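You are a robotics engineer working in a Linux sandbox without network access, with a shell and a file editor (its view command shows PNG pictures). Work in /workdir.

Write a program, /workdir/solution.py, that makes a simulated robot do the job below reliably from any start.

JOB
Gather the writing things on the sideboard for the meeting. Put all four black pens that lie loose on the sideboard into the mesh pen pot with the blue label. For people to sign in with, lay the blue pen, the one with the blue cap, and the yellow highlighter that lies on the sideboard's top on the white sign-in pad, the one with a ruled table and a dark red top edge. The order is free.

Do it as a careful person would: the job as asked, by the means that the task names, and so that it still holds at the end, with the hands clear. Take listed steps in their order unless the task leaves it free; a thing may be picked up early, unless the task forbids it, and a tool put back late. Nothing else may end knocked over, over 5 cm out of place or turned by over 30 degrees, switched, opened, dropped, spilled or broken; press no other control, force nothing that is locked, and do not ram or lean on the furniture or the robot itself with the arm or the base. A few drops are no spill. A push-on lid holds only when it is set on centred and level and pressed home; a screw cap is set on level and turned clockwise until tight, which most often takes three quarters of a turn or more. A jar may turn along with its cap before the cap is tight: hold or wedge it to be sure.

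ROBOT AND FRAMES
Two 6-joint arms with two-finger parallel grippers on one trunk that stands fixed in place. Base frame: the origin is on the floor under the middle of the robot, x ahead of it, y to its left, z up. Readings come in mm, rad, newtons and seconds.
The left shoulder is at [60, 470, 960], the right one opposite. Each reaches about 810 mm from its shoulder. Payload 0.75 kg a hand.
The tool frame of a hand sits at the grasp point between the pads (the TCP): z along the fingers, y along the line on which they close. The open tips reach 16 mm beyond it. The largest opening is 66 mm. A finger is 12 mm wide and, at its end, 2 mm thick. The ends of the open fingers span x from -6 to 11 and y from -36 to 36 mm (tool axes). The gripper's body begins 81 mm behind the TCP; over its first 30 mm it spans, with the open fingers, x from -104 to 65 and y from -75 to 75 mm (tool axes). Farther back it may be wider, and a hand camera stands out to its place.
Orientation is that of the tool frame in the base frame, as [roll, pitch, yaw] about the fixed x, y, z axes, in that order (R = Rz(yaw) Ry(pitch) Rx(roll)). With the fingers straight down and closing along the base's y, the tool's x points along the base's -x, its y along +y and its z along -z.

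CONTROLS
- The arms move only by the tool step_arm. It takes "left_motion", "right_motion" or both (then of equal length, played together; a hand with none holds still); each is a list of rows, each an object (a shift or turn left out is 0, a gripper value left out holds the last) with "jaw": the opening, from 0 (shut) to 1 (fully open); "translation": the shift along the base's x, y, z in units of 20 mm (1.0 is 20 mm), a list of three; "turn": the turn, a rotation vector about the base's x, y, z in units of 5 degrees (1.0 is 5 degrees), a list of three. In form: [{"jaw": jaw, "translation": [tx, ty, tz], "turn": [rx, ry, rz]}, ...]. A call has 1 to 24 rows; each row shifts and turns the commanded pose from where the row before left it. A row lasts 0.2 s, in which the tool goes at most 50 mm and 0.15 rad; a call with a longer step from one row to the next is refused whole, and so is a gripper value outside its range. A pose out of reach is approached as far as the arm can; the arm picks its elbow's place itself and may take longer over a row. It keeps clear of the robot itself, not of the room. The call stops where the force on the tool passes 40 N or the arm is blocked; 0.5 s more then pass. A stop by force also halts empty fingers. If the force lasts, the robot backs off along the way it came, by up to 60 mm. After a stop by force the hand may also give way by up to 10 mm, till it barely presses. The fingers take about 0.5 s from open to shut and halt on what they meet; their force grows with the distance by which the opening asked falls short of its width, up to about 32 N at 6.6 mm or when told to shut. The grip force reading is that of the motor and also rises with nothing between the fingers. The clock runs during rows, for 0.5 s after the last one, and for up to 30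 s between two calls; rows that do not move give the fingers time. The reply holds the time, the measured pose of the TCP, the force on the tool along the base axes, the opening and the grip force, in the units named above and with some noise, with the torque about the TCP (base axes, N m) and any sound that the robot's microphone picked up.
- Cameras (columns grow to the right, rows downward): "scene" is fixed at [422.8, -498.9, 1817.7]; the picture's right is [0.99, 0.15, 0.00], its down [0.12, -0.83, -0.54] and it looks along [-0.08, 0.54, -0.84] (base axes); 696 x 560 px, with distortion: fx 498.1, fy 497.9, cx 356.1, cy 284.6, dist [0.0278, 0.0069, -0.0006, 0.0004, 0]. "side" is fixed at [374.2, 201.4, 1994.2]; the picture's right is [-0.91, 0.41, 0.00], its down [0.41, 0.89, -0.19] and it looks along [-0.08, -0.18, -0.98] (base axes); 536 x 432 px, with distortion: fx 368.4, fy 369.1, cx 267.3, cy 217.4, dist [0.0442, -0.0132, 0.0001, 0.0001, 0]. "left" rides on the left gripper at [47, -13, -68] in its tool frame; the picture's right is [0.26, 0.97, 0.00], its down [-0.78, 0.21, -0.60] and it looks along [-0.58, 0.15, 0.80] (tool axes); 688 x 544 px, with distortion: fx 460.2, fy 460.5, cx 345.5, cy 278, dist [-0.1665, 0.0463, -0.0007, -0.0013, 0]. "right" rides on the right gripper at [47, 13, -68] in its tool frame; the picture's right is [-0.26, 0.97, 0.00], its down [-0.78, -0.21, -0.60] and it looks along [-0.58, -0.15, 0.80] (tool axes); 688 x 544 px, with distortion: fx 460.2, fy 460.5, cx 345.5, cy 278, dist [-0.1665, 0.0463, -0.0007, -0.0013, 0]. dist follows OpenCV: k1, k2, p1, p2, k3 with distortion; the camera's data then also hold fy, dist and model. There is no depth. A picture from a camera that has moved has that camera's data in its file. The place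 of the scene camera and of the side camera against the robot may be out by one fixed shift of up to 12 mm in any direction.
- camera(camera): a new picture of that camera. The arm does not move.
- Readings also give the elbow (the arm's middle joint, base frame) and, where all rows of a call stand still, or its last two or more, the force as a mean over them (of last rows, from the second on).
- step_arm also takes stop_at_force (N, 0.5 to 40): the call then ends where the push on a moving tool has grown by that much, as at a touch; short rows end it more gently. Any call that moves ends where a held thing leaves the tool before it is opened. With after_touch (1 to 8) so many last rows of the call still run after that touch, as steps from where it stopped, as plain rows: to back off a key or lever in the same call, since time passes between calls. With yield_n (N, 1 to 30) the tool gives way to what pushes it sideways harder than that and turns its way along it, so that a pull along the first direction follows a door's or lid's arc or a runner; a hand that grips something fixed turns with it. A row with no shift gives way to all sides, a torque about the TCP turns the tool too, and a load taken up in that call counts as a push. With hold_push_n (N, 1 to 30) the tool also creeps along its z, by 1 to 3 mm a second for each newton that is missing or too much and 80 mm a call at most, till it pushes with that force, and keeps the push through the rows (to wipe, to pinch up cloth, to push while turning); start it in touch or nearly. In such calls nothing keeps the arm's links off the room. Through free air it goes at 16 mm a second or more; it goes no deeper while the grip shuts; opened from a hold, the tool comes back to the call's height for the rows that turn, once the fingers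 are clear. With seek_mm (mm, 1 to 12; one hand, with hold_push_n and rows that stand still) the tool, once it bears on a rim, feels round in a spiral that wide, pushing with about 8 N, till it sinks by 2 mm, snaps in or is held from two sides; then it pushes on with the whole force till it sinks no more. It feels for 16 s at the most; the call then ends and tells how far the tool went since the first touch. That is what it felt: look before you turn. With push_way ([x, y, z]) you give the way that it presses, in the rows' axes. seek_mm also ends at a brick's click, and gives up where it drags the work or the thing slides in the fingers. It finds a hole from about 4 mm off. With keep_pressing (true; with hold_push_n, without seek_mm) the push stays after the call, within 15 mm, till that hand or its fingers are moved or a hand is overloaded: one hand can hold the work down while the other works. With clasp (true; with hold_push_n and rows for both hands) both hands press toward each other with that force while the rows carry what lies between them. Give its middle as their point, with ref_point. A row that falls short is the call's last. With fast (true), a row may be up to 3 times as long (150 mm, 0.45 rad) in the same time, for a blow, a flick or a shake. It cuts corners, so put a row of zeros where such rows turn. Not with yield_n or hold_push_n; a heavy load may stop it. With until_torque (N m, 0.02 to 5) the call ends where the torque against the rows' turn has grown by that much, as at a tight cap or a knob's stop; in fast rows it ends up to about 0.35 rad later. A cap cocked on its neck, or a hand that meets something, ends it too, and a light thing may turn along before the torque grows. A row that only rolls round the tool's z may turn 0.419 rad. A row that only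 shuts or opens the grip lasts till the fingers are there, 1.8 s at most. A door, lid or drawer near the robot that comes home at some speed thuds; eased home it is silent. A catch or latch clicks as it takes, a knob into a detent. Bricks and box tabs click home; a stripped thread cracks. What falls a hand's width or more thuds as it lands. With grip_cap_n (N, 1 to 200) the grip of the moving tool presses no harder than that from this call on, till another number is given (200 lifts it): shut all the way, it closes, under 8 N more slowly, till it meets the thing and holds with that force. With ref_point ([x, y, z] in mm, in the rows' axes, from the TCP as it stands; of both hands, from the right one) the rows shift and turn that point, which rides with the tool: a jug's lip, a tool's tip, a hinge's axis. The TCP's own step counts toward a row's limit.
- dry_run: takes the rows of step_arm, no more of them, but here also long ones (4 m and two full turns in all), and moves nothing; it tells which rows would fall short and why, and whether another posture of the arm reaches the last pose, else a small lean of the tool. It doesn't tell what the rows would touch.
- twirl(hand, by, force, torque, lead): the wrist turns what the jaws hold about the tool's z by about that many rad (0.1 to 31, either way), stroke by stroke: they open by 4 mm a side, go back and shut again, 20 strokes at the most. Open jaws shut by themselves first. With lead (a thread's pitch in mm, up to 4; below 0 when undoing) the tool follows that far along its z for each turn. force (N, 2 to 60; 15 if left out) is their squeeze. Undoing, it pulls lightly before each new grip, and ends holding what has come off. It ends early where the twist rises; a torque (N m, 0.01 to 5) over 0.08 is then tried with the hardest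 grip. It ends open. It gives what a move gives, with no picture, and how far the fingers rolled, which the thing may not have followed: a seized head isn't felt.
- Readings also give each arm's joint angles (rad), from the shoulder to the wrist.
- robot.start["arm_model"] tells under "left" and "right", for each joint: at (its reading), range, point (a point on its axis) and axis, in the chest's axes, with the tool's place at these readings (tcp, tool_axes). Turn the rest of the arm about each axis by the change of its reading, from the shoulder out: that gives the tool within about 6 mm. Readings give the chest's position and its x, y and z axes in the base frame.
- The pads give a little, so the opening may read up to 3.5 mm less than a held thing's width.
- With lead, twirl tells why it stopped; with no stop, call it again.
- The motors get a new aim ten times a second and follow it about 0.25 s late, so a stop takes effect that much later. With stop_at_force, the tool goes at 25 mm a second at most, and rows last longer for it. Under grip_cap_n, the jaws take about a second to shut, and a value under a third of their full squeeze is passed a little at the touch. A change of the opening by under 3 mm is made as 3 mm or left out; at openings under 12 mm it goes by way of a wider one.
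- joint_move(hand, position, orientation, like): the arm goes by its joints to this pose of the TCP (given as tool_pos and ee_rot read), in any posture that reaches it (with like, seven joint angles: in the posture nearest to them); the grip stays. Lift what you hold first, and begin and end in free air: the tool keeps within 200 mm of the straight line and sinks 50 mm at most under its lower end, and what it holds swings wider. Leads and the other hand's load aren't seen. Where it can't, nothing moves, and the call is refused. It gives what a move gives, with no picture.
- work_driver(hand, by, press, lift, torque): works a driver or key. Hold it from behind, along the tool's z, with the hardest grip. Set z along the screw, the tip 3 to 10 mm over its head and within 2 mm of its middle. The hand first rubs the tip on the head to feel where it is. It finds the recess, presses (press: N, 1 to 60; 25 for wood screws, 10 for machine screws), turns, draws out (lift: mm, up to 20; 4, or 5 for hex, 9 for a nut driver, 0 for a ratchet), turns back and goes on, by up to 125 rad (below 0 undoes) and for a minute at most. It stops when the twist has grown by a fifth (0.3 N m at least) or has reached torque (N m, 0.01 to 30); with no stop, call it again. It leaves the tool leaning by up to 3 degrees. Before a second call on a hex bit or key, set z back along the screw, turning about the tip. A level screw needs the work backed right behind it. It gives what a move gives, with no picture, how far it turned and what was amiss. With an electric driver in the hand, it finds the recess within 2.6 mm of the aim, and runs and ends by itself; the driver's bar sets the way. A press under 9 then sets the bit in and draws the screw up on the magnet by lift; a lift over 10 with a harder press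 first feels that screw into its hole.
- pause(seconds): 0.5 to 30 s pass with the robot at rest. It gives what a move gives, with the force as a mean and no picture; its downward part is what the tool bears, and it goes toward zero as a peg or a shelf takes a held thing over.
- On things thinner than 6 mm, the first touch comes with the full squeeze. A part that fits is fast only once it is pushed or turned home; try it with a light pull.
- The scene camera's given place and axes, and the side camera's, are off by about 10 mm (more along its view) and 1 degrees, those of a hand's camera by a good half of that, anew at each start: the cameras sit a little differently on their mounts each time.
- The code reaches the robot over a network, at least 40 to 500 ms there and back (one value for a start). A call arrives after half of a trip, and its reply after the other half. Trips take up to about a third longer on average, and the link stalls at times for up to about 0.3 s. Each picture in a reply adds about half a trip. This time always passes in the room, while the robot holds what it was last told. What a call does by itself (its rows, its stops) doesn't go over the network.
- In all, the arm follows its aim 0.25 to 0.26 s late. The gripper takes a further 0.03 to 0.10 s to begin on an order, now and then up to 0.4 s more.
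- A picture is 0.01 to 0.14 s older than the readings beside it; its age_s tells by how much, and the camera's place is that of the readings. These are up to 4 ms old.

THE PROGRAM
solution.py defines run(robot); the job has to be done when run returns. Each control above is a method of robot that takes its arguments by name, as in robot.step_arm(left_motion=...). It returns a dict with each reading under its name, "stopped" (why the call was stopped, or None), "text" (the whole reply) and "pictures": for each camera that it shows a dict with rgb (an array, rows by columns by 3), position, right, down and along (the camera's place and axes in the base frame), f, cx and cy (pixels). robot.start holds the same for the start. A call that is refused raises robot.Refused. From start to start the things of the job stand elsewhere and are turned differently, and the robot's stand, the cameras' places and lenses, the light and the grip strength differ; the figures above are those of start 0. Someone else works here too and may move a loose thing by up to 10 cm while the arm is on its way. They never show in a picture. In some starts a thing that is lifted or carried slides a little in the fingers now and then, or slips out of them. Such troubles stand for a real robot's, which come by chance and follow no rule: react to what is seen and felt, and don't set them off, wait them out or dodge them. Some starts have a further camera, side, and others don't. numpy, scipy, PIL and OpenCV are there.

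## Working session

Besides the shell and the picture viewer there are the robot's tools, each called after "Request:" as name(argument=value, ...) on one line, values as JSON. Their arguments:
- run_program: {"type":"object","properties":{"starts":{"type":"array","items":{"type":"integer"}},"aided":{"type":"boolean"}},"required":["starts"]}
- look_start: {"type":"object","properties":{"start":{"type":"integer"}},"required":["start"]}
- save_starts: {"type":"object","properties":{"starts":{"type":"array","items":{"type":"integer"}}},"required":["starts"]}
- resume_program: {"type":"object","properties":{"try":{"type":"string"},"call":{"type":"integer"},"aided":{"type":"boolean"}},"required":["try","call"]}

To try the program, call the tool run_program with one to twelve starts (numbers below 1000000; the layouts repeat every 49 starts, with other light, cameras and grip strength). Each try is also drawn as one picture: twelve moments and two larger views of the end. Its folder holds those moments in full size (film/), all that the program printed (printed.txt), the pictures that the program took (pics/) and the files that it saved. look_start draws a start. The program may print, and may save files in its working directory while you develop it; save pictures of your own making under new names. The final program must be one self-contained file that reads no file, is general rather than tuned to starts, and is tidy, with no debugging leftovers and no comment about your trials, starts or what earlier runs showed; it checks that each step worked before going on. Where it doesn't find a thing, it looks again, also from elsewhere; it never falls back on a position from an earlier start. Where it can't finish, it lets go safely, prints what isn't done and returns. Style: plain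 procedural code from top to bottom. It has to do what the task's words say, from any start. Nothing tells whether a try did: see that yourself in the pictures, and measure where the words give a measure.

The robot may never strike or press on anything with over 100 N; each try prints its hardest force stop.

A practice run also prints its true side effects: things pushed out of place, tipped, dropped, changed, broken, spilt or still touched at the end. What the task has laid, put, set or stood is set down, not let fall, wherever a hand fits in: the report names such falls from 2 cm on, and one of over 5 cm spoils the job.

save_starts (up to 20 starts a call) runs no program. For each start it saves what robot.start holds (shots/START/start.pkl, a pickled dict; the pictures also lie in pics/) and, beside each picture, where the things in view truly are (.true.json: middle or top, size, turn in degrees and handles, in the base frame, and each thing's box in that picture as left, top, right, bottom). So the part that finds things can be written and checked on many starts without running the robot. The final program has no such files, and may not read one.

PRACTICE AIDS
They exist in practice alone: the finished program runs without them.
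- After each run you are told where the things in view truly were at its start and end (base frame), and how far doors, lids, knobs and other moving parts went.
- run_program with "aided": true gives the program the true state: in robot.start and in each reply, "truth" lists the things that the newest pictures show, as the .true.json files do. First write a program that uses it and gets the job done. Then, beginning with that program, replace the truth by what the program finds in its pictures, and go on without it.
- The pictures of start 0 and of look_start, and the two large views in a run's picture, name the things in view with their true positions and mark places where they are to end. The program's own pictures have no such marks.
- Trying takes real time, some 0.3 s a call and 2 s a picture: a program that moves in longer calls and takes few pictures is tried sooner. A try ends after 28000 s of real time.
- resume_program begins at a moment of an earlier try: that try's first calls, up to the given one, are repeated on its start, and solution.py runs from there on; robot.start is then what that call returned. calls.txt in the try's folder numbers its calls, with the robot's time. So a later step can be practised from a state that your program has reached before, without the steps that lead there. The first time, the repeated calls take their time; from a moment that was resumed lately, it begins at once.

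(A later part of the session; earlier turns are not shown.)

View /workdir/v/a.png

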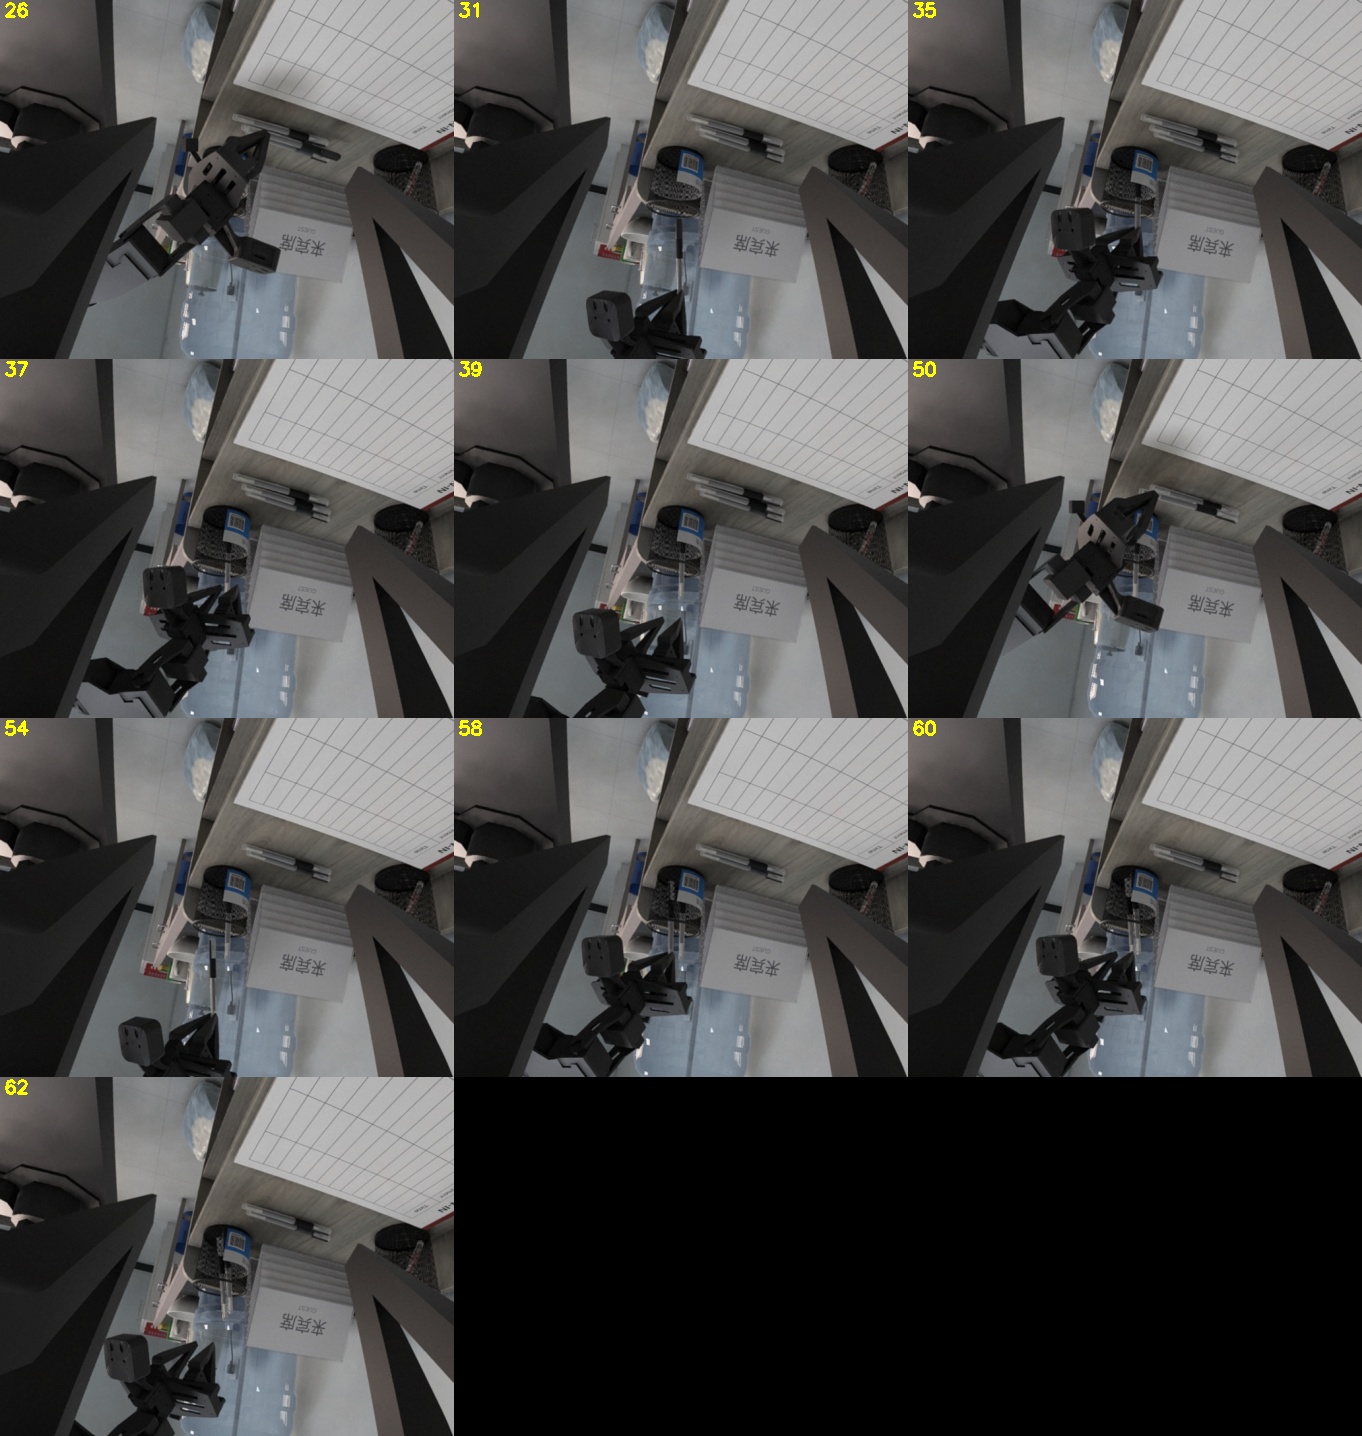

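```bash
cd /workdir && ls -la . src runs && wc -l src/*.py && cat src/a_geom.py
```

```text
.:
total 209196
drwxr-xr-x  9 agent agent      4096 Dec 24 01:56 .
drwxr-xr-x 22 root  root       4096 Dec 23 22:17 ..
drwxr-xr-x  2 agent agent      4096 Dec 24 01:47 __pycache__
-rwxr-xr-x  1 agent agent       173 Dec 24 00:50 build.sh
-rw-r--r--  1 agent agent       504 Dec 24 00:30 cam17.pkl
-rw-r--r--  1 agent agent       493 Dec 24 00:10 crop.py
-rw-r--r--  1 agent agent      2061 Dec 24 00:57 dev.py
-rw-r--r--  1 agent agent      1064 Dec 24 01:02 dev2.py
-rw-r--r--  1 agent agent       992 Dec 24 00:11 e1.py
-rw-r--r--  1 agent agent       916 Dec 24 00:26 e2.py
-rw-r--r--  1 agent agent       909 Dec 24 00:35 e3.py
-rw-r--r--  1 agent agent      2837 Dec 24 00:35 explib.py
-rw-r--r--  1 agent agent    608975 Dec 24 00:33 fits_004_start0.pkl
-rw-r--r--  1 agent agent    669543 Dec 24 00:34 fits_004_start7.pkl
-rw-r--r--  1 agent agent       699 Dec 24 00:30 mlog.py
-rw-r--r--  1 agent agent       436 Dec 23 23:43 mont.py
-rw-r--r--  1 agent agent      2433 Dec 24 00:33 o0.txt
-rw-r--r--  1 agent agent      3017 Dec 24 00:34 o7.txt
-rw-r--r--  1 agent agent      3308 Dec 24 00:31 padfit.py
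drwxr-xr-x  2 agent agent      4096 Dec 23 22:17 pics
drwxr-xr-x 11 agent agent      4096 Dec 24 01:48 runs
drwxr-xr-x 42 agent agent      4096 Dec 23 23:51 shots
-rw-r--r--  1 agent agent     42778 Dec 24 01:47 solution.py
drwxr-xr-x  2 agent agent      4096 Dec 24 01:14 src
drwxr-xr-x  3 agent agent      4096 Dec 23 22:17 start0
-rw-r--r--  1 agent agent       635 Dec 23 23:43 summ.py
-rw-r--r--  1 agent agent      1089 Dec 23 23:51 summ2.py
-rw-r--r--  1 agent agent       322 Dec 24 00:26 t1.py
-rw-r--r--  1 agent agent       586 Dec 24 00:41 t10.py
-rw-r--r--  1 agent agent       651 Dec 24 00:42 t11.py
-rw-r--r--  1 agent agent       472 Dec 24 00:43 t12.py
-rw-r--r--  1 agent agent       719 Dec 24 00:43 t13.py
-rw-r--r--  1 agent agent       736 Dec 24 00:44 t14.py
-rw-r--r--  1 agent agent      1897 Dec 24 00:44 t15.py
-rw-r--r--  1 agent agent       469 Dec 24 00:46 t16.py
-rw-r--r--  1 agent agent       474 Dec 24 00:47 t17.py
-rw-r--r--  1 agent agent       314 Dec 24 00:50 t18.py
-rw-r--r--  1 agent agent       277 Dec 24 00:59 t19.py
-rw-r--r--  1 agent agent       472 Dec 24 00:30 t2.py
-rw-r--r--  1 agent agent      2061 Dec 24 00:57 t20.py
-rw-r--r--  1 agent agent       976 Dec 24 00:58 t21.py
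-rw-r--r--  1 agent agent      1016 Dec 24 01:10 t22.py
-rw-r--r--  1 agent agent      1469 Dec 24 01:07 t23.py
-rw-r--r--  1 agent agent       586 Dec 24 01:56 t24.py
-rw-r--r--  1 agent agent      1003 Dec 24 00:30 t3.py
-rw-r--r--  1 agent agent      1386 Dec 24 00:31 t4.py
-rw-r--r--  1 agent agent      2285 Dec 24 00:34 t5.py
-rw-r--r--  1 agent agent       313 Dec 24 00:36 t6.py
-rw-r--r--  1 agent agent       895 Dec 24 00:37 t7.py
-rw-r--r--  1 agent agent       764 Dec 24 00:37 t8.py
-rw-r--r--  1 agent agent      1362 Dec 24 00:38 t9.py
drwxr-xr-x  2 agent agent      4096 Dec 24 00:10 v
-rw-r--r--  1 agent agent 212666498 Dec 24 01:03 views.pkl
-rw-r--r--  1 agent agent      1570 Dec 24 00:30 vis.py
-rw-r--r--  1 agent agent      1642 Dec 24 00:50 x1.py
-rw-r--r--  1 agent agent      4488 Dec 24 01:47 x2.py

runs:
total 44
drwxr-xr-x 11 agent agent 4096 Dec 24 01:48 .
drwxr-xr-x  9 agent agent 4096 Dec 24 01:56 ..
drwxr-xr-x  4 agent agent 4096 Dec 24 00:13 003_start0
drwxr-xr-x  4 agent agent 4096 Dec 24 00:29 004_start0
drwxr-xr-x  4 agent agent 4096 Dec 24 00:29 004_start17
drwxr-xr-x  4 agent agent 4096 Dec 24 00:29 004_start7
drwxr-xr-x  4 agent agent 4096 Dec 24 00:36 005_start17
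drwxr-xr-x  4 agent agent 4096 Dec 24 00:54 006_start12
drwxr-xr-x  4 agent agent 4096 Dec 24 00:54 006_start4
drwxr-xr-x  4 agent agent 4096 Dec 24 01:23 007_start0
drwxr-xr-x  4 agent agent 4096 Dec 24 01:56 008_start0

src:
total 52
drwxr-xr-x 2 agent agent 4096 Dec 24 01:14 .
drwxr-xr-x 9 agent agent 4096 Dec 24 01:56 ..
-rw-r--r-- 1 agent agent 9648 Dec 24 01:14 a_geom.py
-rw-r--r-- 1 agent agent 7816 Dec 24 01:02 b_pad.py
-rw-r--r-- 1 agent agent 3332 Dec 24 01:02 c_move.py
-rw-r--r-- 1 agent agent 3671 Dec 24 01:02 d_calib.py
-rw-r--r-- 1 agent agent 3917 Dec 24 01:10 e_find.py
-rw-r--r-- 1 agent agent 3751 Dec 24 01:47 g_plan.py
-rw-r--r-- 1 agent agent 3829 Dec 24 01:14 h_act.py
-rw-r--r-- 1 agent agent 2326 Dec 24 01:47 z_wrap.py
  239 src/a_geom.py
  132 src/b_pad.py
   67 src/c_move.py
   78 src/d_calib.py
   75 src/e_find.py
   78 src/g_plan.py
   93 src/h_act.py
   51 src/z_wrap.py
  813 total
"""Put the four black pens into the blue-labelled pot and lay the blue pen and the highlighter on the sign-in pad.

The arms' readings are some degrees off, so each arm first calibrates itself on the ruled pad.
Lengths are in mm and angles in rad; a pose is a 4 x 4 matrix in the base frame.
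"""
import itertools

import cv2
import numpy as np
from scipy import ndimage
from scipy.optimize import least_squares, minimize
from scipy.spatial.transform import Rotation

DEG = np.pi / 180
HANDS = ("left", "right")
WORK_MIDDLE = (550, 0, 908)  # where the search for the pad begins
TALLEST = 215.0  # height over the top that clears all things on it

# The pad in its own frame: the origin is in the middle of its top, and x points to the red edge.
PAD_HALF = np.array([148.5, 105.0])
PAD_THICK = 8.0
PAD_RED_FROM = 138.5
PAD_ROWS = np.linspace(-133.6, 107.0, 15)
PAD_COLUMNS = np.array([-92.3, -46.1, 8.5, 75.7, 92.5])

# A pen's frame lies on its axis at the tail, with x toward the cap.
PEN_LENGTH = 147.0
RADIUS = {"black pen": 4.7, "blue pen": 4.7, "highlighter": 8.0}
POT_RADIUS = 44.0
POT_HEIGHT = 98.0
POT_FLOOR = 4.0

# The hand in its tool frame.
JAW_MAX = 66.0
TIP_Z = 16.0
TIP_CORNERS = np.array([[6.0, -33.0, 16.0], [6.0, 33.0, 16.0]])
# The corners of three cuts through the left finger of a shut hand.
FINGER_CUTS = np.array([[(-4.3, 0, 16), (6, 0, 16), (-4.3, 1.2, 16), (6, 1.2, 16)],
                        [(-23, 5, -37), (19.5, 5, -37), (-14, 32, -37), (14, 32, -37)],
                        [(-28, 7, -60), (25, 7, -60), (-14, 35, -60), (14, 35, -60)]])
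# The rest of the hand as boxes: rail, bracket, body and camera.
HAND_BOXES = [((-19, -78, -104), (24, 78, -78)), ((-104, -24, -138), (-32, 24, -100)),
              ((-32, -30, -200), (24, 30, -104)), ((24, -26, -104), (65, 26, -70))]
# Half of the band within which friction holds each joint still.
JOINT_PLAY = np.array([3.5, 16.0, 11.0, 4.0, 8.0, 3.5]) / 1000

# How far an arm may differ from its readings: joint angles, shoulder, links, and the camera's shift and turn.
ARM_SPREAD = np.array([0.04, 0.03, 0.03, 0.05, 0.05, 0.06] + [30.0, 30.0, 15.0] + [3.0] * 3 + [5.0] * 3 + [0.012] * 3)

state = {}


class Trouble(Exception):
    """A step that didn't work."""


# ---------------------------------------------------------------- poses and kinematics

def pose(position=(0, 0, 0), rotvec=(0, 0, 0)):
    result = np.eye(4)
    result[:3, :3] = cv2.Rodrigues(np.array(rotvec, float))[0]
    result[:3, 3] = position
    return result


def turn(axis, angle):
    return pose(rotvec=np.eye(3)["xyz".index(axis)] * angle)


def apply(frame, points):
    return np.asarray(points, float) @ frame[:3, :3].T + frame[:3, 3]


def rotvec_between(start, end):
    return Rotation.from_matrix(end[:3, :3] @ start[:3, :3].T).as_rotvec()


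def heading(frame):
    return np.arctan2(frame[1, 0], frame[0, 0])


def wrapped(angle):
    return (angle + np.pi) % (2 * np.pi) - np.pi


def hand_pose(tcp, yaw=0.0, pitch=0.0, roll=0.0):
    """Fingers down, then pitched to point ahead, rolled to point left, and yawed."""
    return pose(tcp) @ turn("z", yaw) @ turn("x", roll) @ turn("y", np.pi - pitch)


def read_pose(hand):
    reading = state["reading"]
    return pose(reading[hand + "_tool_pos"], Rotation.from_euler("xyz", reading[hand + "_ee_rot"]).as_rotvec())


def forward(shape, q):
    """The tool's pose at joint angles q. An arm's shape is its shoulder's place and its three links' lengths."""
    upper, fore, wrist = (pose((0, 0, length)) for length in shape[3:])
    return (pose(shape[:3], (0, 0, q[0])) @ turn("y", q[1]) @ upper @ turn("y", q[2]) @ fore
            @ turn("z", q[3]) @ turn("y", q[4]) @ turn("z", q[5]) @ wrist)


def inverse(shape, tool):
    """Joint angles with the elbow up. Out of reach, the arm comes out straight."""
    upper, fore, wrist = shape[3:]
    span = tool[:3, 3] - wrist * tool[:3, 2] - shape[:3]
    bend = np.arccos(np.clip((span @ span - upper ** 2 - fore ** 2) / (2 * upper * fore), -1, 1))
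    swing = np.arctan2(span[1], span[0])
    lean = np.arctan2(np.hypot(*span[:2]), span[2]) - np.arctan2(fore * np.sin(bend), upper + fore * np.cos(bend))
    rest = (turn("z", swing) @ turn("y", lean + bend)).T[:3, :3] @ tool[:3, :3]
    return np.array([swing, lean, bend, np.arctan2(rest[1, 2], rest[0, 2]),
                     np.arccos(np.clip(rest[2, 2], -1, 1)), np.arctan2(rest[2, 1], -rest[2, 0])])


def read_joints(hand):
    return inverse(state[hand]["shape"], read_pose(hand))


def set_up_arm(hand, start):
    """Take the arm's shape, its joint limits and its camera's mount from the start data."""
    model = start["arm_model"][hand]
    points = np.array(model["point"] + [model["tcp"]])[[1, 3, 5, 7]]
    shape = np.r_[points[0] + start["chest position"], np.linalg.norm(np.diff(points, axis=0), axis=1)]
    arm = state[hand] = {"shape": shape, "errors": np.zeros(18), "play": np.zeros(6), "views": [], "tips": None}
    limits = np.delete(model["range"], 2, axis=0)
    limits[1:3] += (read_joints(hand) - np.delete(model["at"], 2))[1:3, None]
    limits[2, 0] = 0.3   # clear of the straight elbow
    limits[4, 0] = 0.25  # and of the straight wrist
    arm["limits"] = limits
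    arm["mount"] = np.linalg.inv(read_pose(hand)) @ told_camera(start["pictures"][hand])["pose"]


def pose_at(hand, q, errors=None):
    """Where the tool really is at these joint readings."""
    errors = state[hand]["errors"] if errors is None else errors
    return forward(state[hand]["shape"] + errors[6:12], q + errors[:6])


def true_pose(hand):
    return pose_at(hand, read_joints(hand))


def joints_for(hand, tool):
    errors = state[hand]["errors"]
    return inverse(state[hand]["shape"] + errors[6:12], tool) - errors[:6]


def joint_margin(hand, tool):
    q, limits = joints_for(hand, tool), state[hand]["limits"]
    return min((q - limits[:, 0]).min(), (limits[:, 1] - q).min())


# ---------------------------------------------------------------- cameras

def told_camera(picture):
    axes = np.array([picture["right"], picture["down"], picture["along"]], float).T
    return {"pose": pose(picture["position"], Rotation.from_matrix(axes).as_rotvec()),
            "focal": np.array([picture["f"], picture.get("fy", picture["f"])]),
            "centre": np.array([picture["cx"], picture["cy"]]),
            "dist": np.array(picture.get("dist", np.zeros(5)), float),
            "rgb": picture["rgb"], "free": np.ones(picture["rgb"].shape[:2], np.float32)}


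def project(view, points, camera=None):
    """Pixels of base-frame points; what is behind the camera or far aside lands outside the picture."""
    camera = view["pose"] if camera is None else camera
    local = (np.asarray(points, float) - camera[:3, 3]) @ camera[:3, :3]
    depth = np.maximum(local[..., 2], 1e-3)
    x, y = local[..., 0] / depth, local[..., 1] / depth
    r2 = np.minimum(x * x + y * y, 2.0)
    k1, k2, p1, p2, k3 = view["dist"]
    radial = 1 + r2 * (k1 + r2 * (k2 + r2 * k3))
    bent = np.stack([x * radial + 2 * p1 * x * y + p2 * (r2 + 2 * x * x),
                     y * radial + 2 * p2 * x * y + p1 * (r2 + 2 * y * y)], -1)
    return np.clip(bent * view["focal"] + view["centre"], -5000, 5000)


def sample(image, pixels):
    pixels = pixels.astype(np.float32)
    return cv2.remap(image, pixels[..., 0], pixels[..., 1], cv2.INTER_LINEAR)


def plane_pixels(view, frame, half, step):
    """Pixels of a square grid on the xy plane of a frame; columns run along x, rows along y."""
    xs, ys = (np.arange(-round(h / step), round(h / step) + 1) * step for h in half)
    grid = xs[None, :, None] * frame[:3, 0] + ys[:, None, None] * frame[:3, 1] + frame[:3, 3]
    return project(view, grid)


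def log_colours(view):
    if "log" not in view:
        view["log"] = np.log(view["rgb"].astype(np.float32) + 8)
    return view["log"]


def mount_pose(hand, errors=None):
    errors = state[hand]["errors"] if errors is None else errors
    return state[hand]["mount"] @ pose(errors[12:15], errors[15:])


def finger_pieces(opening):
    """Points that span the convex pieces of both fingers."""
    for side, first in itertools.product((-1, 1), range(len(FINGER_CUTS) - 1)):
        corners = (FINGER_CUTS[first:first + 2].reshape(-1, 3) + (0, opening / 2, 0)) * (1, side, 1)
        yield np.linspace(corners[:, None], corners[None], 6).reshape(-1, 3)


def finger_mask(view, mount):
    """The part of a hand camera's picture that its own fingers cover."""
    covered = np.zeros(view["rgb"].shape[:2], np.uint8)
    for points in finger_pieces(view["opening"]):
        pixels = project(view, points, mount)
        cv2.fillConvexPoly(covered, cv2.convexHull(np.round(pixels).astype(np.int32)), 1)
    return covered


def place_view(view):
    """Give a hand camera's picture the pose and the finger mask that follow from the present calibration."""
    hand = view["hand"]
    view["pose"] = pose_at(hand, view["q"]) @ mount_pose(hand)
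    brush = cv2.getStructuringElement(cv2.MORPH_ELLIPSE, (61, 61) if state[hand]["tips"] is None else (9, 9))
    view["free"] = 1 - cv2.dilate(finger_mask(view, mount_pose(hand)), brush).astype(np.float32)


def make_view(name, picture):
    view = told_camera(picture)
    if name in HANDS:
        tool = view["pose"] @ np.linalg.inv(state[name]["mount"])
        view.update(hand=name, q=inverse(state[name]["shape"], tool), opening=state["reading"][name + "_opening"])
        place_view(view)
    else:
        view["pose"] = state.get(name, view["pose"])
    return view


def look(name):
    return make_view(name, state["robot"].camera(camera=name)["pictures"][name])
```

```bash
cd /workdir && cat src/b_pad.py src/c_move.py
```

```text
# ---------------------------------------------------------------- finding the pad

def plain_light(view):
    """The picture's brightness without thin dark lines."""
    return cv2.morphologyEx(log_colours(view)[..., 1], cv2.MORPH_CLOSE, np.ones((5, 5)))


def match_pad(view):
    """Search a room camera's picture for a white sheet of the pad's size with a red edge."""
    step, reach, guess = 3.0, 450, pose(WORK_MIDDLE)
    colours = log_colours(view)
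    red = cv2.blur(colours[..., 0] - np.maximum(colours[..., 1], colours[..., 2]), (3, 3))
    layers = np.dstack([plain_light(view), np.clip(red - np.median(red) - 0.1, 0, 0.3), view["free"]])
    flat = sample(layers, plane_pixels(view, guess, [reach + 190] * 2, step))
    long_side, short_side = (2 * PAD_HALF / step).astype(int)
    front, back, side = (int(round(v / step)) for v in (PAD_HALF[0], PAD_RED_FROM, PAD_HALF[1]))
    middle = flat.shape[0] // 2
    border = middle - int(reach / step)
    best = (-np.inf, guess)
    for yaw in np.arange(-180, 180, 4.0):
        light, red, free = cv2.split(cv2.warpAffine(flat, cv2.getRotationMatrix2D((middle, middle), yaw, 1), flat.shape[:2]))
        free = cv2.erode(free, np.ones((5, 5))) > 0.99
        light = cv2.GaussianBlur(light, (0, 0), 1.0)
        across = cv2.blur(np.clip(cv2.Sobel(light, -1, 1, 0) / 8, -0.12, 0.12) * free, (1, short_side))
        along = cv2.blur(np.clip(cv2.Sobel(light, -1, 0, 1) / 8, -0.12, 0.12) * free, (long_side, 1))
        strip = cv2.blur(red * free, (3, short_side))
        score = (np.roll(across, front, 1) - np.roll(across, -back, 1) + np.roll(strip, -back - 2, 1)
                 + np.roll(along, side, 0) - np.roll(along, -side, 0))
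        _, top, _, cell = cv2.minMaxLoc(score[border:-border, border:-border])
        if top > best[0]:
            best = (top, guess @ turn("z", yaw * DEG) @ pose((*(np.array(cell) + border - middle) * step, 0)))
    return best[1]


def pad_marks(rules):
    """Points on the pad's outline and rules, their outward normals, and which of them are on rules."""
    marks = []
    for y in np.arange(-98, 99, 5.0):
        marks += [(-PAD_HALF[0], y, -1, 0, 0), (PAD_RED_FROM, y, 1, 0, 0)]
    for x in np.arange(-142, 134, 5.0):
        marks += [(x, -PAD_HALF[1], 0, -1, 0), (x, PAD_HALF[1], 0, 1, 0)]
    if rules:
        marks += [(x, y, 1, 0, 1) for x in PAD_ROWS for y in np.arange(-86, 87, 9.0) if abs(y - PAD_COLUMNS).min() > 3]
        marks += [(x + dx, y, 0, 1, 1) for y in PAD_COLUMNS for x in PAD_ROWS[:-2] for dx in (4.5, 8.6, 12.7)]
    marks = np.array(marks)
    zero = np.zeros(len(marks))
    return np.c_[marks[:, :2], zero], np.c_[marks[:, 2:4], zero], marks[:, 4:] > 0


def catch_pad(view, pad):
    """Try many camera poses round the expected one, and keep the one that fits the pad's outline best."""
    random = np.random.default_rng(0)
    spread = np.array([15.0] * 3 + [3 * DEG] * 3)
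    layers = np.dstack([cv2.GaussianBlur(plain_light(view), (0, 0), 1.5), view["free"]])
    points, normals, _ = (values[::3] for values in pad_marks(False))
    best = np.zeros((1, 6))
    for count, width, scatter in ((12000, 9, 1.0), (4000, 6, 0.4), (3000, 4, 0.2), (3000, 2.5, 0.1), (2000, 1.5, 0.05)):
        trials = best[random.integers(len(best), size=count)] + scatter * spread * random.normal(size=(count, 6))
        axes = Rotation.from_rotvec(trials[:, 3:]).as_matrix()
        inside, outside = (
            sample(layers, project(view, (apply(np.linalg.inv(view["pose"]) @ pad, points + side * width * normals)
                                          - trials[:, None, :3]) @ axes, np.eye(4))) for side in (-1, 1))
        seen = np.minimum(inside[..., 1], outside[..., 1]) > 0.99
        score = np.where(seen, np.clip((inside - outside)[..., 0] / 0.2, 0, 1), 0.4).sum(1)
        best = trials[np.argsort(0.3 * ((trials / spread) ** 2).sum(1) - score)[:40]]
    return view["pose"] @ pose(best[0, :3], best[0, 3:])


def find_edges(view, camera, pad, reach, rules):
    """Search across the pad's expected lines. Returns what is found, and how many of the marks are in sight."""
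    points, normals, on_rule = pad_marks(rules)
    pixels = project(view, apply(pad, points), camera)
    along = project(view, apply(pad, points + np.cross((0, 0, 1), normals)), camera) - pixels
    along /= np.linalg.norm(along, axis=1, keepdims=True) + 1e-9
    across = along[:, ::-1] * (1, -1)
    scale = ((project(view, apply(pad, points + normals), camera) - pixels) * across).sum(1, keepdims=True)
    across *= np.sign(scale)
    offsets = np.arange(-40, 40.1, 0.5)
    lines = pixels[:, None] + offsets[:, None] * across[:, None]
    light = log_colours(view)[..., 1] if rules else plain_light(view)
    profile = np.mean([sample(light, lines + t * along[:, None]) for t in range(-3, 4)], axis=0)
    response = np.where(on_rule, 25 * ndimage.gaussian_filter1d(profile, 2, order=2),
                        -5 * ndimage.gaussian_filter1d(profile, 2, order=1))
    free = ndimage.minimum_filter1d(sample(view["free"], lines), 17) > 0.99
    response *= free & (abs(offsets) <= np.clip(reach * abs(scale), 1.5, 36))
    rows, peak = np.arange(len(points)), np.clip(response.argmax(1), 1, len(offsets) - 2)
    before, top, after = (response[rows, peak + k] for k in (-1, 0, 1))
    found = (top > 0.07) & (before > 0) & (after > 0)
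    offset = offsets[peak] + 0.25 * (before - after) / np.minimum(before - 2 * top + after, -1e-9)
    edges = apply(pad, points[found]), (pixels + offset[:, None] * across)[found], across[found]
    return edges, free[:, len(offsets) // 2].sum()


def trace_pad(view, camera, pad):
    """Fit a camera's pose to the pad's lines. Returns it with its covariance and the share of lines that agree."""
    spread = np.array([20.0] * 3 + [3 * DEG] * 3)

    def misfit(x):
        points, pixels, across = edges
        return np.r_[((project(view, points, camera @ pose(x[:3], x[3:])) - pixels) * across).sum(1), x / spread]

    for reach, rules in ((7, False), (5, True), (3, True), (2, True)):
        edges, in_sight = find_edges(view, camera, pad, reach, rules)
        if len(edges[0]) < 25:
            return camera, np.diag(spread ** 2), 0.0
        fit = least_squares(misfit, np.zeros(6), x_scale=spread, loss="soft_l1", f_scale=reach / 6, max_nfev=15)
        camera = camera @ pose(fit.x[:3], fit.x[3:])
    return camera, np.linalg.inv(fit.jac.T @ fit.jac), (abs(fit.fun[:-6]) < 0.8).sum() / max(in_sight, 100)


def find_finger_tips(views):
    """Pixels of the open fingers' tip corners. The brightest of several pictures shows only the fingers dark."""
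    light = np.max([cv2.GaussianBlur(log_colours(view)[..., 1], (0, 0), 0.8) for view in views], axis=0)
    mount = state[views[0]["hand"]]["mount"]
    shape = finger_mask(views[0], mount).astype(np.float32)
    outline = cv2.GaussianBlur(shape, (0, 0), 6) - cv2.GaussianBlur(shape, (0, 0), 1.5)
    tips, zoom, half, reach = [], 4, 10, 80
    for corner, side in zip(TIP_CORNERS, (-1, 1)):
        x, y = project(views[0], corner, mount).astype(int)
        around = light[y - 20 - reach:y + 55 + reach, x - 40 - reach:x + 40 + reach]
        match = cv2.matchTemplate(around, outline[y - 20:y + 55, x - 40:x + 40], cv2.TM_CCOEFF)
        x, y = np.array(cv2.minMaxLoc(match)[3]) - reach + (x, y)
        patch = cv2.resize(np.exp(light[y - half:y + half, x - half:x + half]), None, fx=zoom, fy=zoom)
        dark = np.uint8(patch <= np.percentile(patch, (5, 50)).mean())
        rows, columns = np.nonzero(cv2.morphologyEx(dark, cv2.MORPH_OPEN, np.ones((5, 5))))
        if not len(rows):
            return None
        tip = np.argmin(rows + side * columns)
        tips.append((np.array([columns[tip], rows[tip]]) + 0.5) / zoom - 0.5 + (x - half, y - half))
    return np.array(tips)


# ---------------------------------------------------------------- moving

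def play(hand, rows, **options):
    """Play rows on one arm. Returns why it was stopped, or None."""
    for first in range(0, len(rows), 24):
        state["reading"] = state["robot"].step_arm(**{hand + "_motion": rows[first:first + 24]}, **options)
        if state["reading"]["stopped"]:
            return state["reading"]["stopped"]
    return None


def rows_along(path, pace):
    """Rows that follow a finely spaced path of poses by at most pace mm each."""
    lengths = [max(np.linalg.norm(b[:3, 3] - a[:3, 3]) / pace, np.linalg.norm(rotvec_between(a, b)) / 0.11, 1e-6)
               for a, b in zip(path, path[1:])]
    done = np.r_[0, np.cumsum(lengths)]
    stops = [path[i] for i in np.searchsorted(done, np.linspace(0, done[-1], int(done[-1]) + 2) - 1e-9)]
    return [{"translation": ((b[:3, 3] - a[:3, 3]) / 20).tolist(), "turn": (rotvec_between(a, b) / (5 * DEG)).tolist()}
            for a, b in zip(stops, stops[1:])]


def straight_path(start, end, count):
    shift, rotvec = end[:3, 3] - start[:3, 3], rotvec_between(start, end)
    return [pose(start[:3, 3] + t * shift, t * rotvec) @ pose(-start[:3, 3]) @ start for t in np.linspace(0, 1, count)]


def move(hand, tool, pace=30.0, straight=True, jaw=None, **options):
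    """Bring the tool to a true pose, and lead each joint by its friction. Returns why it was stopped, or None."""
    arm, start, now, goal = state[hand], read_pose(hand), read_joints(hand), joints_for(hand, tool)
    shape = arm["shape"]
    last_stretch = goal - (inverse(shape, straight_path(start, forward(shape, goal), 5)[-2]) if straight else now)
    way = np.clip(last_stretch / (0.0005 if straight else 0.002), -1, 1)
    aim = np.clip(goal + (np.sign(way) * JOINT_PLAY - arm["play"]) * abs(way), *arm["limits"].T)
    if straight:
        rows = rows_along(straight_path(start, forward(shape, aim), 201), pace)
    else:
        rows = rows_along([forward(shape, q) for q in np.linspace(now, aim, 401)], pace)
    if jaw is not None:
        rows[0]["jaw"] = jaw / JAW_MAX
    stopped = play(hand, rows + [{}], **options)
    reached = read_joints(hand)
    held = np.clip(arm["play"] + aim - reached, -JOINT_PLAY, JOINT_PLAY)
    arm["play"] = np.where((abs(reached - now) > 0.002) & (abs(way) == 1), way * JOINT_PLAY, held)
    return stopped


def hand_points(opening):
    """Points all over the hand, in its tool frame."""
    boxes = [np.stack(np.meshgrid(*[np.linspace(a, b, 2 + int((b - a) / 18)) for a, b in zip(*box)]), -1).reshape(-1, 3)
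             for box in HAND_BOXES]
    fingers = (np.linspace(FINGER_CUTS[0], FINGER_CUTS[1], 6).reshape(-1, 3), FINGER_CUTS[2])
    fingers = np.concatenate(fingers) + (0, opening / 2, 0)
    return np.concatenate(boxes + [fingers, fingers * (1, -1, 1)])


def viewing_pose(hand, target, distance, yaw, pitch, roll=0.0):
    """The tool's pose in which its camera sees the target between the fingertips, from that distance."""
    camera = state[hand]["mount"][:3, 3]
    ray = np.array([0, 0, TIP_Z]) - camera
    return hand_pose(target, yaw, pitch, roll) @ pose(-camera - ray * distance / np.linalg.norm(ray))


def bearing(hand, point):
    offset = np.asarray(point)[:2] - state[hand]["shape"][:2]
    return np.arctan2(offset[1], offset[0])
```

```bash
cd /workdir && cat src/d_calib.py src/e_find.py
```

```text
# ---------------------------------------------------------------- calibration

def pose_gap(first, second):
    """Shift and turn from the first pose to the second, in the first one's axes."""
    gap = np.linalg.inv(first) @ second
    return np.r_[gap[:3, 3], cv2.Rodrigues(gap[:3, :3])[0].ravel()]


def view_misfit(view, errors):
    hand = view["hand"]
    return view["weight"] @ pose_gap(view["traced"], pose_at(hand, view["q"], errors) @ mount_pose(hand, errors))


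def fit_arm(hand):
    """Fit the arm's errors to its views of the pad and of its own fingertips. Returns the worst view's misfit."""
    arm = state[hand]

    def misfit(errors):
        parts = [view_misfit(view, errors) for view in arm["views"]] + [errors / ARM_SPREAD]
        if arm["tips"] is not None:
            parts.append((project(arm["views"][0], TIP_CORNERS, mount_pose(hand, errors)) - arm["tips"]).ravel())
        return np.concatenate(parts)

    arm["errors"] = least_squares(misfit, arm["errors"], x_scale=ARM_SPREAD, loss="soft_l1", f_scale=3, max_nfev=20).x
    return max(np.linalg.norm(view_misfit(view, arm["errors"])) for view in arm["views"])


def note_pad(view, camera):
    """Trace the pad in a hand camera's picture. Tells whether its lines agree."""
    view["traced"], covariance, share = trace_pad(view, camera, state["pad"])
    covariance = covariance + np.diag([0.8 ** 2] * 3 + [(0.2 * DEG) ** 2] * 3)
    view["weight"] = np.linalg.inv(np.linalg.cholesky(covariance))
    return share >= 0.8


def high_enough(points):
    """Tells whether these points pass above whatever may stand beside the pad."""
    local = apply(np.linalg.inv(state["pad"]), points)
    beside = (abs(local[:, 1]) > PAD_HALF[1] + 110) & (local[:, 0] > -PAD_HALF[0] - 30)
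    return (local[:, 2] > np.where(beside, TALLEST, 100)).all()


def calibration_poses(hand, count):
    """Reachable poses that look at the pad, as different from each other as may be."""
    ahead, points = bearing(hand, state["pad"][:3, 3]), hand_points(JAW_MAX)
    middle = state["pad"][:3, 3] - 25 * np.array([np.cos(ahead), np.sin(ahead), 0])
    options = [viewing_pose(hand, middle, distance, ahead + yaw * DEG, pitch * DEG, roll * DEG)
               for distance, pitch, yaw, roll in itertools.product(
                   (330, 260, 400), (0, 10, -15, 20, -30, 30), (0, -25, 25, -50, 50), (0, -18, 18))]
    options = [tool for tool in options if joint_margin(hand, tool) > 0.08 and high_enough(apply(tool, points))]
    if len(options) < count:
        raise Trouble(f"the {hand} arm can't look at the pad")
    joints = np.array([joints_for(hand, tool) for tool in options]) * (2, 2, 2, 1, 1.5, 0.7)
    chosen = [0]
    while len(chosen) < count:
        chosen.append(np.linalg.norm(joints[:, None] - joints[chosen], axis=2).min(1).argmax())
    order = [chosen.pop(0)]
    while chosen:
        order.append(chosen.pop(np.linalg.norm(joints[chosen] - joints[order[-1]], axis=1).argmin()))
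    return [options[i] for i in order]


def calibrate(hand, count):
    """Look at the pad from several poses and fit the arm to what it sees. Tells whether all agrees."""
    arm, pictures = state[hand], []
    arm.update(views=[], tips=None, errors=np.zeros(18))
    for tool in calibration_poses(hand, count):
        move(hand, tool, straight=False, jaw=JAW_MAX)
        pictures.append(look(hand))
        if note_pad(pictures[-1], catch_pad(pictures[-1], state["pad"])):
            arm["views"].append(pictures[-1])
            fit_arm(hand)
    if len(arm["views"]) < 5:
        return False
    arm["tips"] = find_finger_tips(pictures)
    return arm["tips"] is not None and fit_arm(hand) < 5


# ---------------------------------------------------------------- finding things

def colour_layers(view):
    """Brightness, its square and blueness, each only where the picture is free, and that mask."""
    if "layers" not in view:
        red, green, blue = cv2.split(cv2.GaussianBlur(log_colours(view), (0, 0), 0.6))
        light = (red + green + blue) / 3
        view["layers"] = np.dstack([light, light ** 2, blue - red, np.ones_like(red)]) * view["free"][..., None]
    return view["layers"]


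def strip_reader(flat, step):
    """Gives a function that reads, for every cell, the brightness, roughness and blueness of a strip near it."""
    means = {}

    def strip(first, last, aside=0.0, width=3.0):
        size = (2 * int((last - first) / step / 2) + 1, 2 * int(width / step / 2) + 1)
        if size not in means:
            light, square, blue, free = cv2.split(cv2.blur(flat, size, borderType=cv2.BORDER_CONSTANT))
            free = np.where(free > 0.7, free, np.nan)
            means[size] = np.array([light / free, np.sqrt(abs(square / free - (light / free) ** 2)), blue / free])
        return np.roll(means[size], (-round(aside / step), -round((first + last) / 2 / step)), (1, 2))
    return strip


def pen_score(strip):
    """How well a gel pen fits with its tail at a cell: a white stub in an even grey barrel, then a darker grip."""
    stub, barrel, grip = strip(8, 27), strip(35, 77), strip(90, 109)
    wall = np.maximum(strip(8, 27, -4.5, 1)[0], strip(8, 27, 4.5, 1)[0])
    flank = np.fmax(*(abs(strip(90, 109, side * 9) - grip)[[0, 2]].T @ (1, 3) for side in (-1, 1))).T
    cues = [(stub[0] - barrel[0]) / 0.3, (stub[0] - wall) / 0.2, (barrel[0] - grip[0]) / 0.2, flank / 0.3,
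            (0.85 - stub[0] + barrel[0]) / 0.25, (barrel[2] - stub[2] + 0.02) / 0.05]
    return np.clip(np.min(cues, axis=0), -1, 1) + 0.4 - 4 * barrel[1] - 1.5 * stub[1] - grip[1]


def pen_outline(strip):
    """How sharply a gel pen's edges show with its tail at a cell."""
    score = strip(24, 29)[0] - strip(32, 37)[0] + 1
    for side in (-1, 1):
        score += strip(8, 27, side * 1.5, 2)[0] - strip(8, 27, side * 4, 2)[0]
        for first in (3, 30, 57, 84):
            inner, outer = (strip(first, first + 27, side * aside, 2)[2] for aside in (3.5, 6))
            score += 2 * np.nan_to_num(np.minimum(inner - outer, 0.2))
    return score


def search(view, score, frame, reach, yaws, step):
    """Score a thing at all places within reach of a frame, at these turns. Returns (score, pose) pairs, best first."""
    flat = sample(colour_layers(view), plane_pixels(view, frame, [reach + 130] * 2, step))
    middle, cells, rim, found = flat.shape[0] // 2, int(reach / step), int(14 / step), []
    corner = middle - cells - rim
    for yaw in yaws:
        warp = cv2.getRotationMatrix2D((middle, middle), yaw / DEG, 1) - [[0, 0, corner]] * 2
        turned = cv2.warpAffine(flat, warp, (len(flat) - corner, 2 * (cells + rim) + 1))
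        scores = np.nan_to_num(score(strip_reader(turned, step)), nan=-9)[rim:-rim, rim:rim + 2 * cells + 1]
        for row, column in np.argwhere((scores > 0.2) & (scores == cv2.dilate(scores, np.ones((5, 5))))):
            found.append((scores[row, column], yaw, (column - cells) * step, (row - cells) * step))
    return [(value, frame @ turn("z", yaw) @ pose((x, y, 0))) for value, yaw, x, y in sorted(found, reverse=True)[:200]]


def distinct(found):
    """Of finds that lie on one another, keep the best."""
    kept = []
    for value, place in found:
        ends = apply(place, [(20, 0, 0), (100, 0, 0)])
        if all((np.linalg.norm(ends - apply(other, [(20, 0, 0), (100, 0, 0)]), axis=1) > 7.5).all() for _, other in kept):
            kept.append((value, place))
    return kept


def refine(view, place):
    found = search(view, pen_outline, place, 3, np.arange(-3, 3.1, 0.5) * DEG, 0.5)
    return found[0][1] if found else place
```

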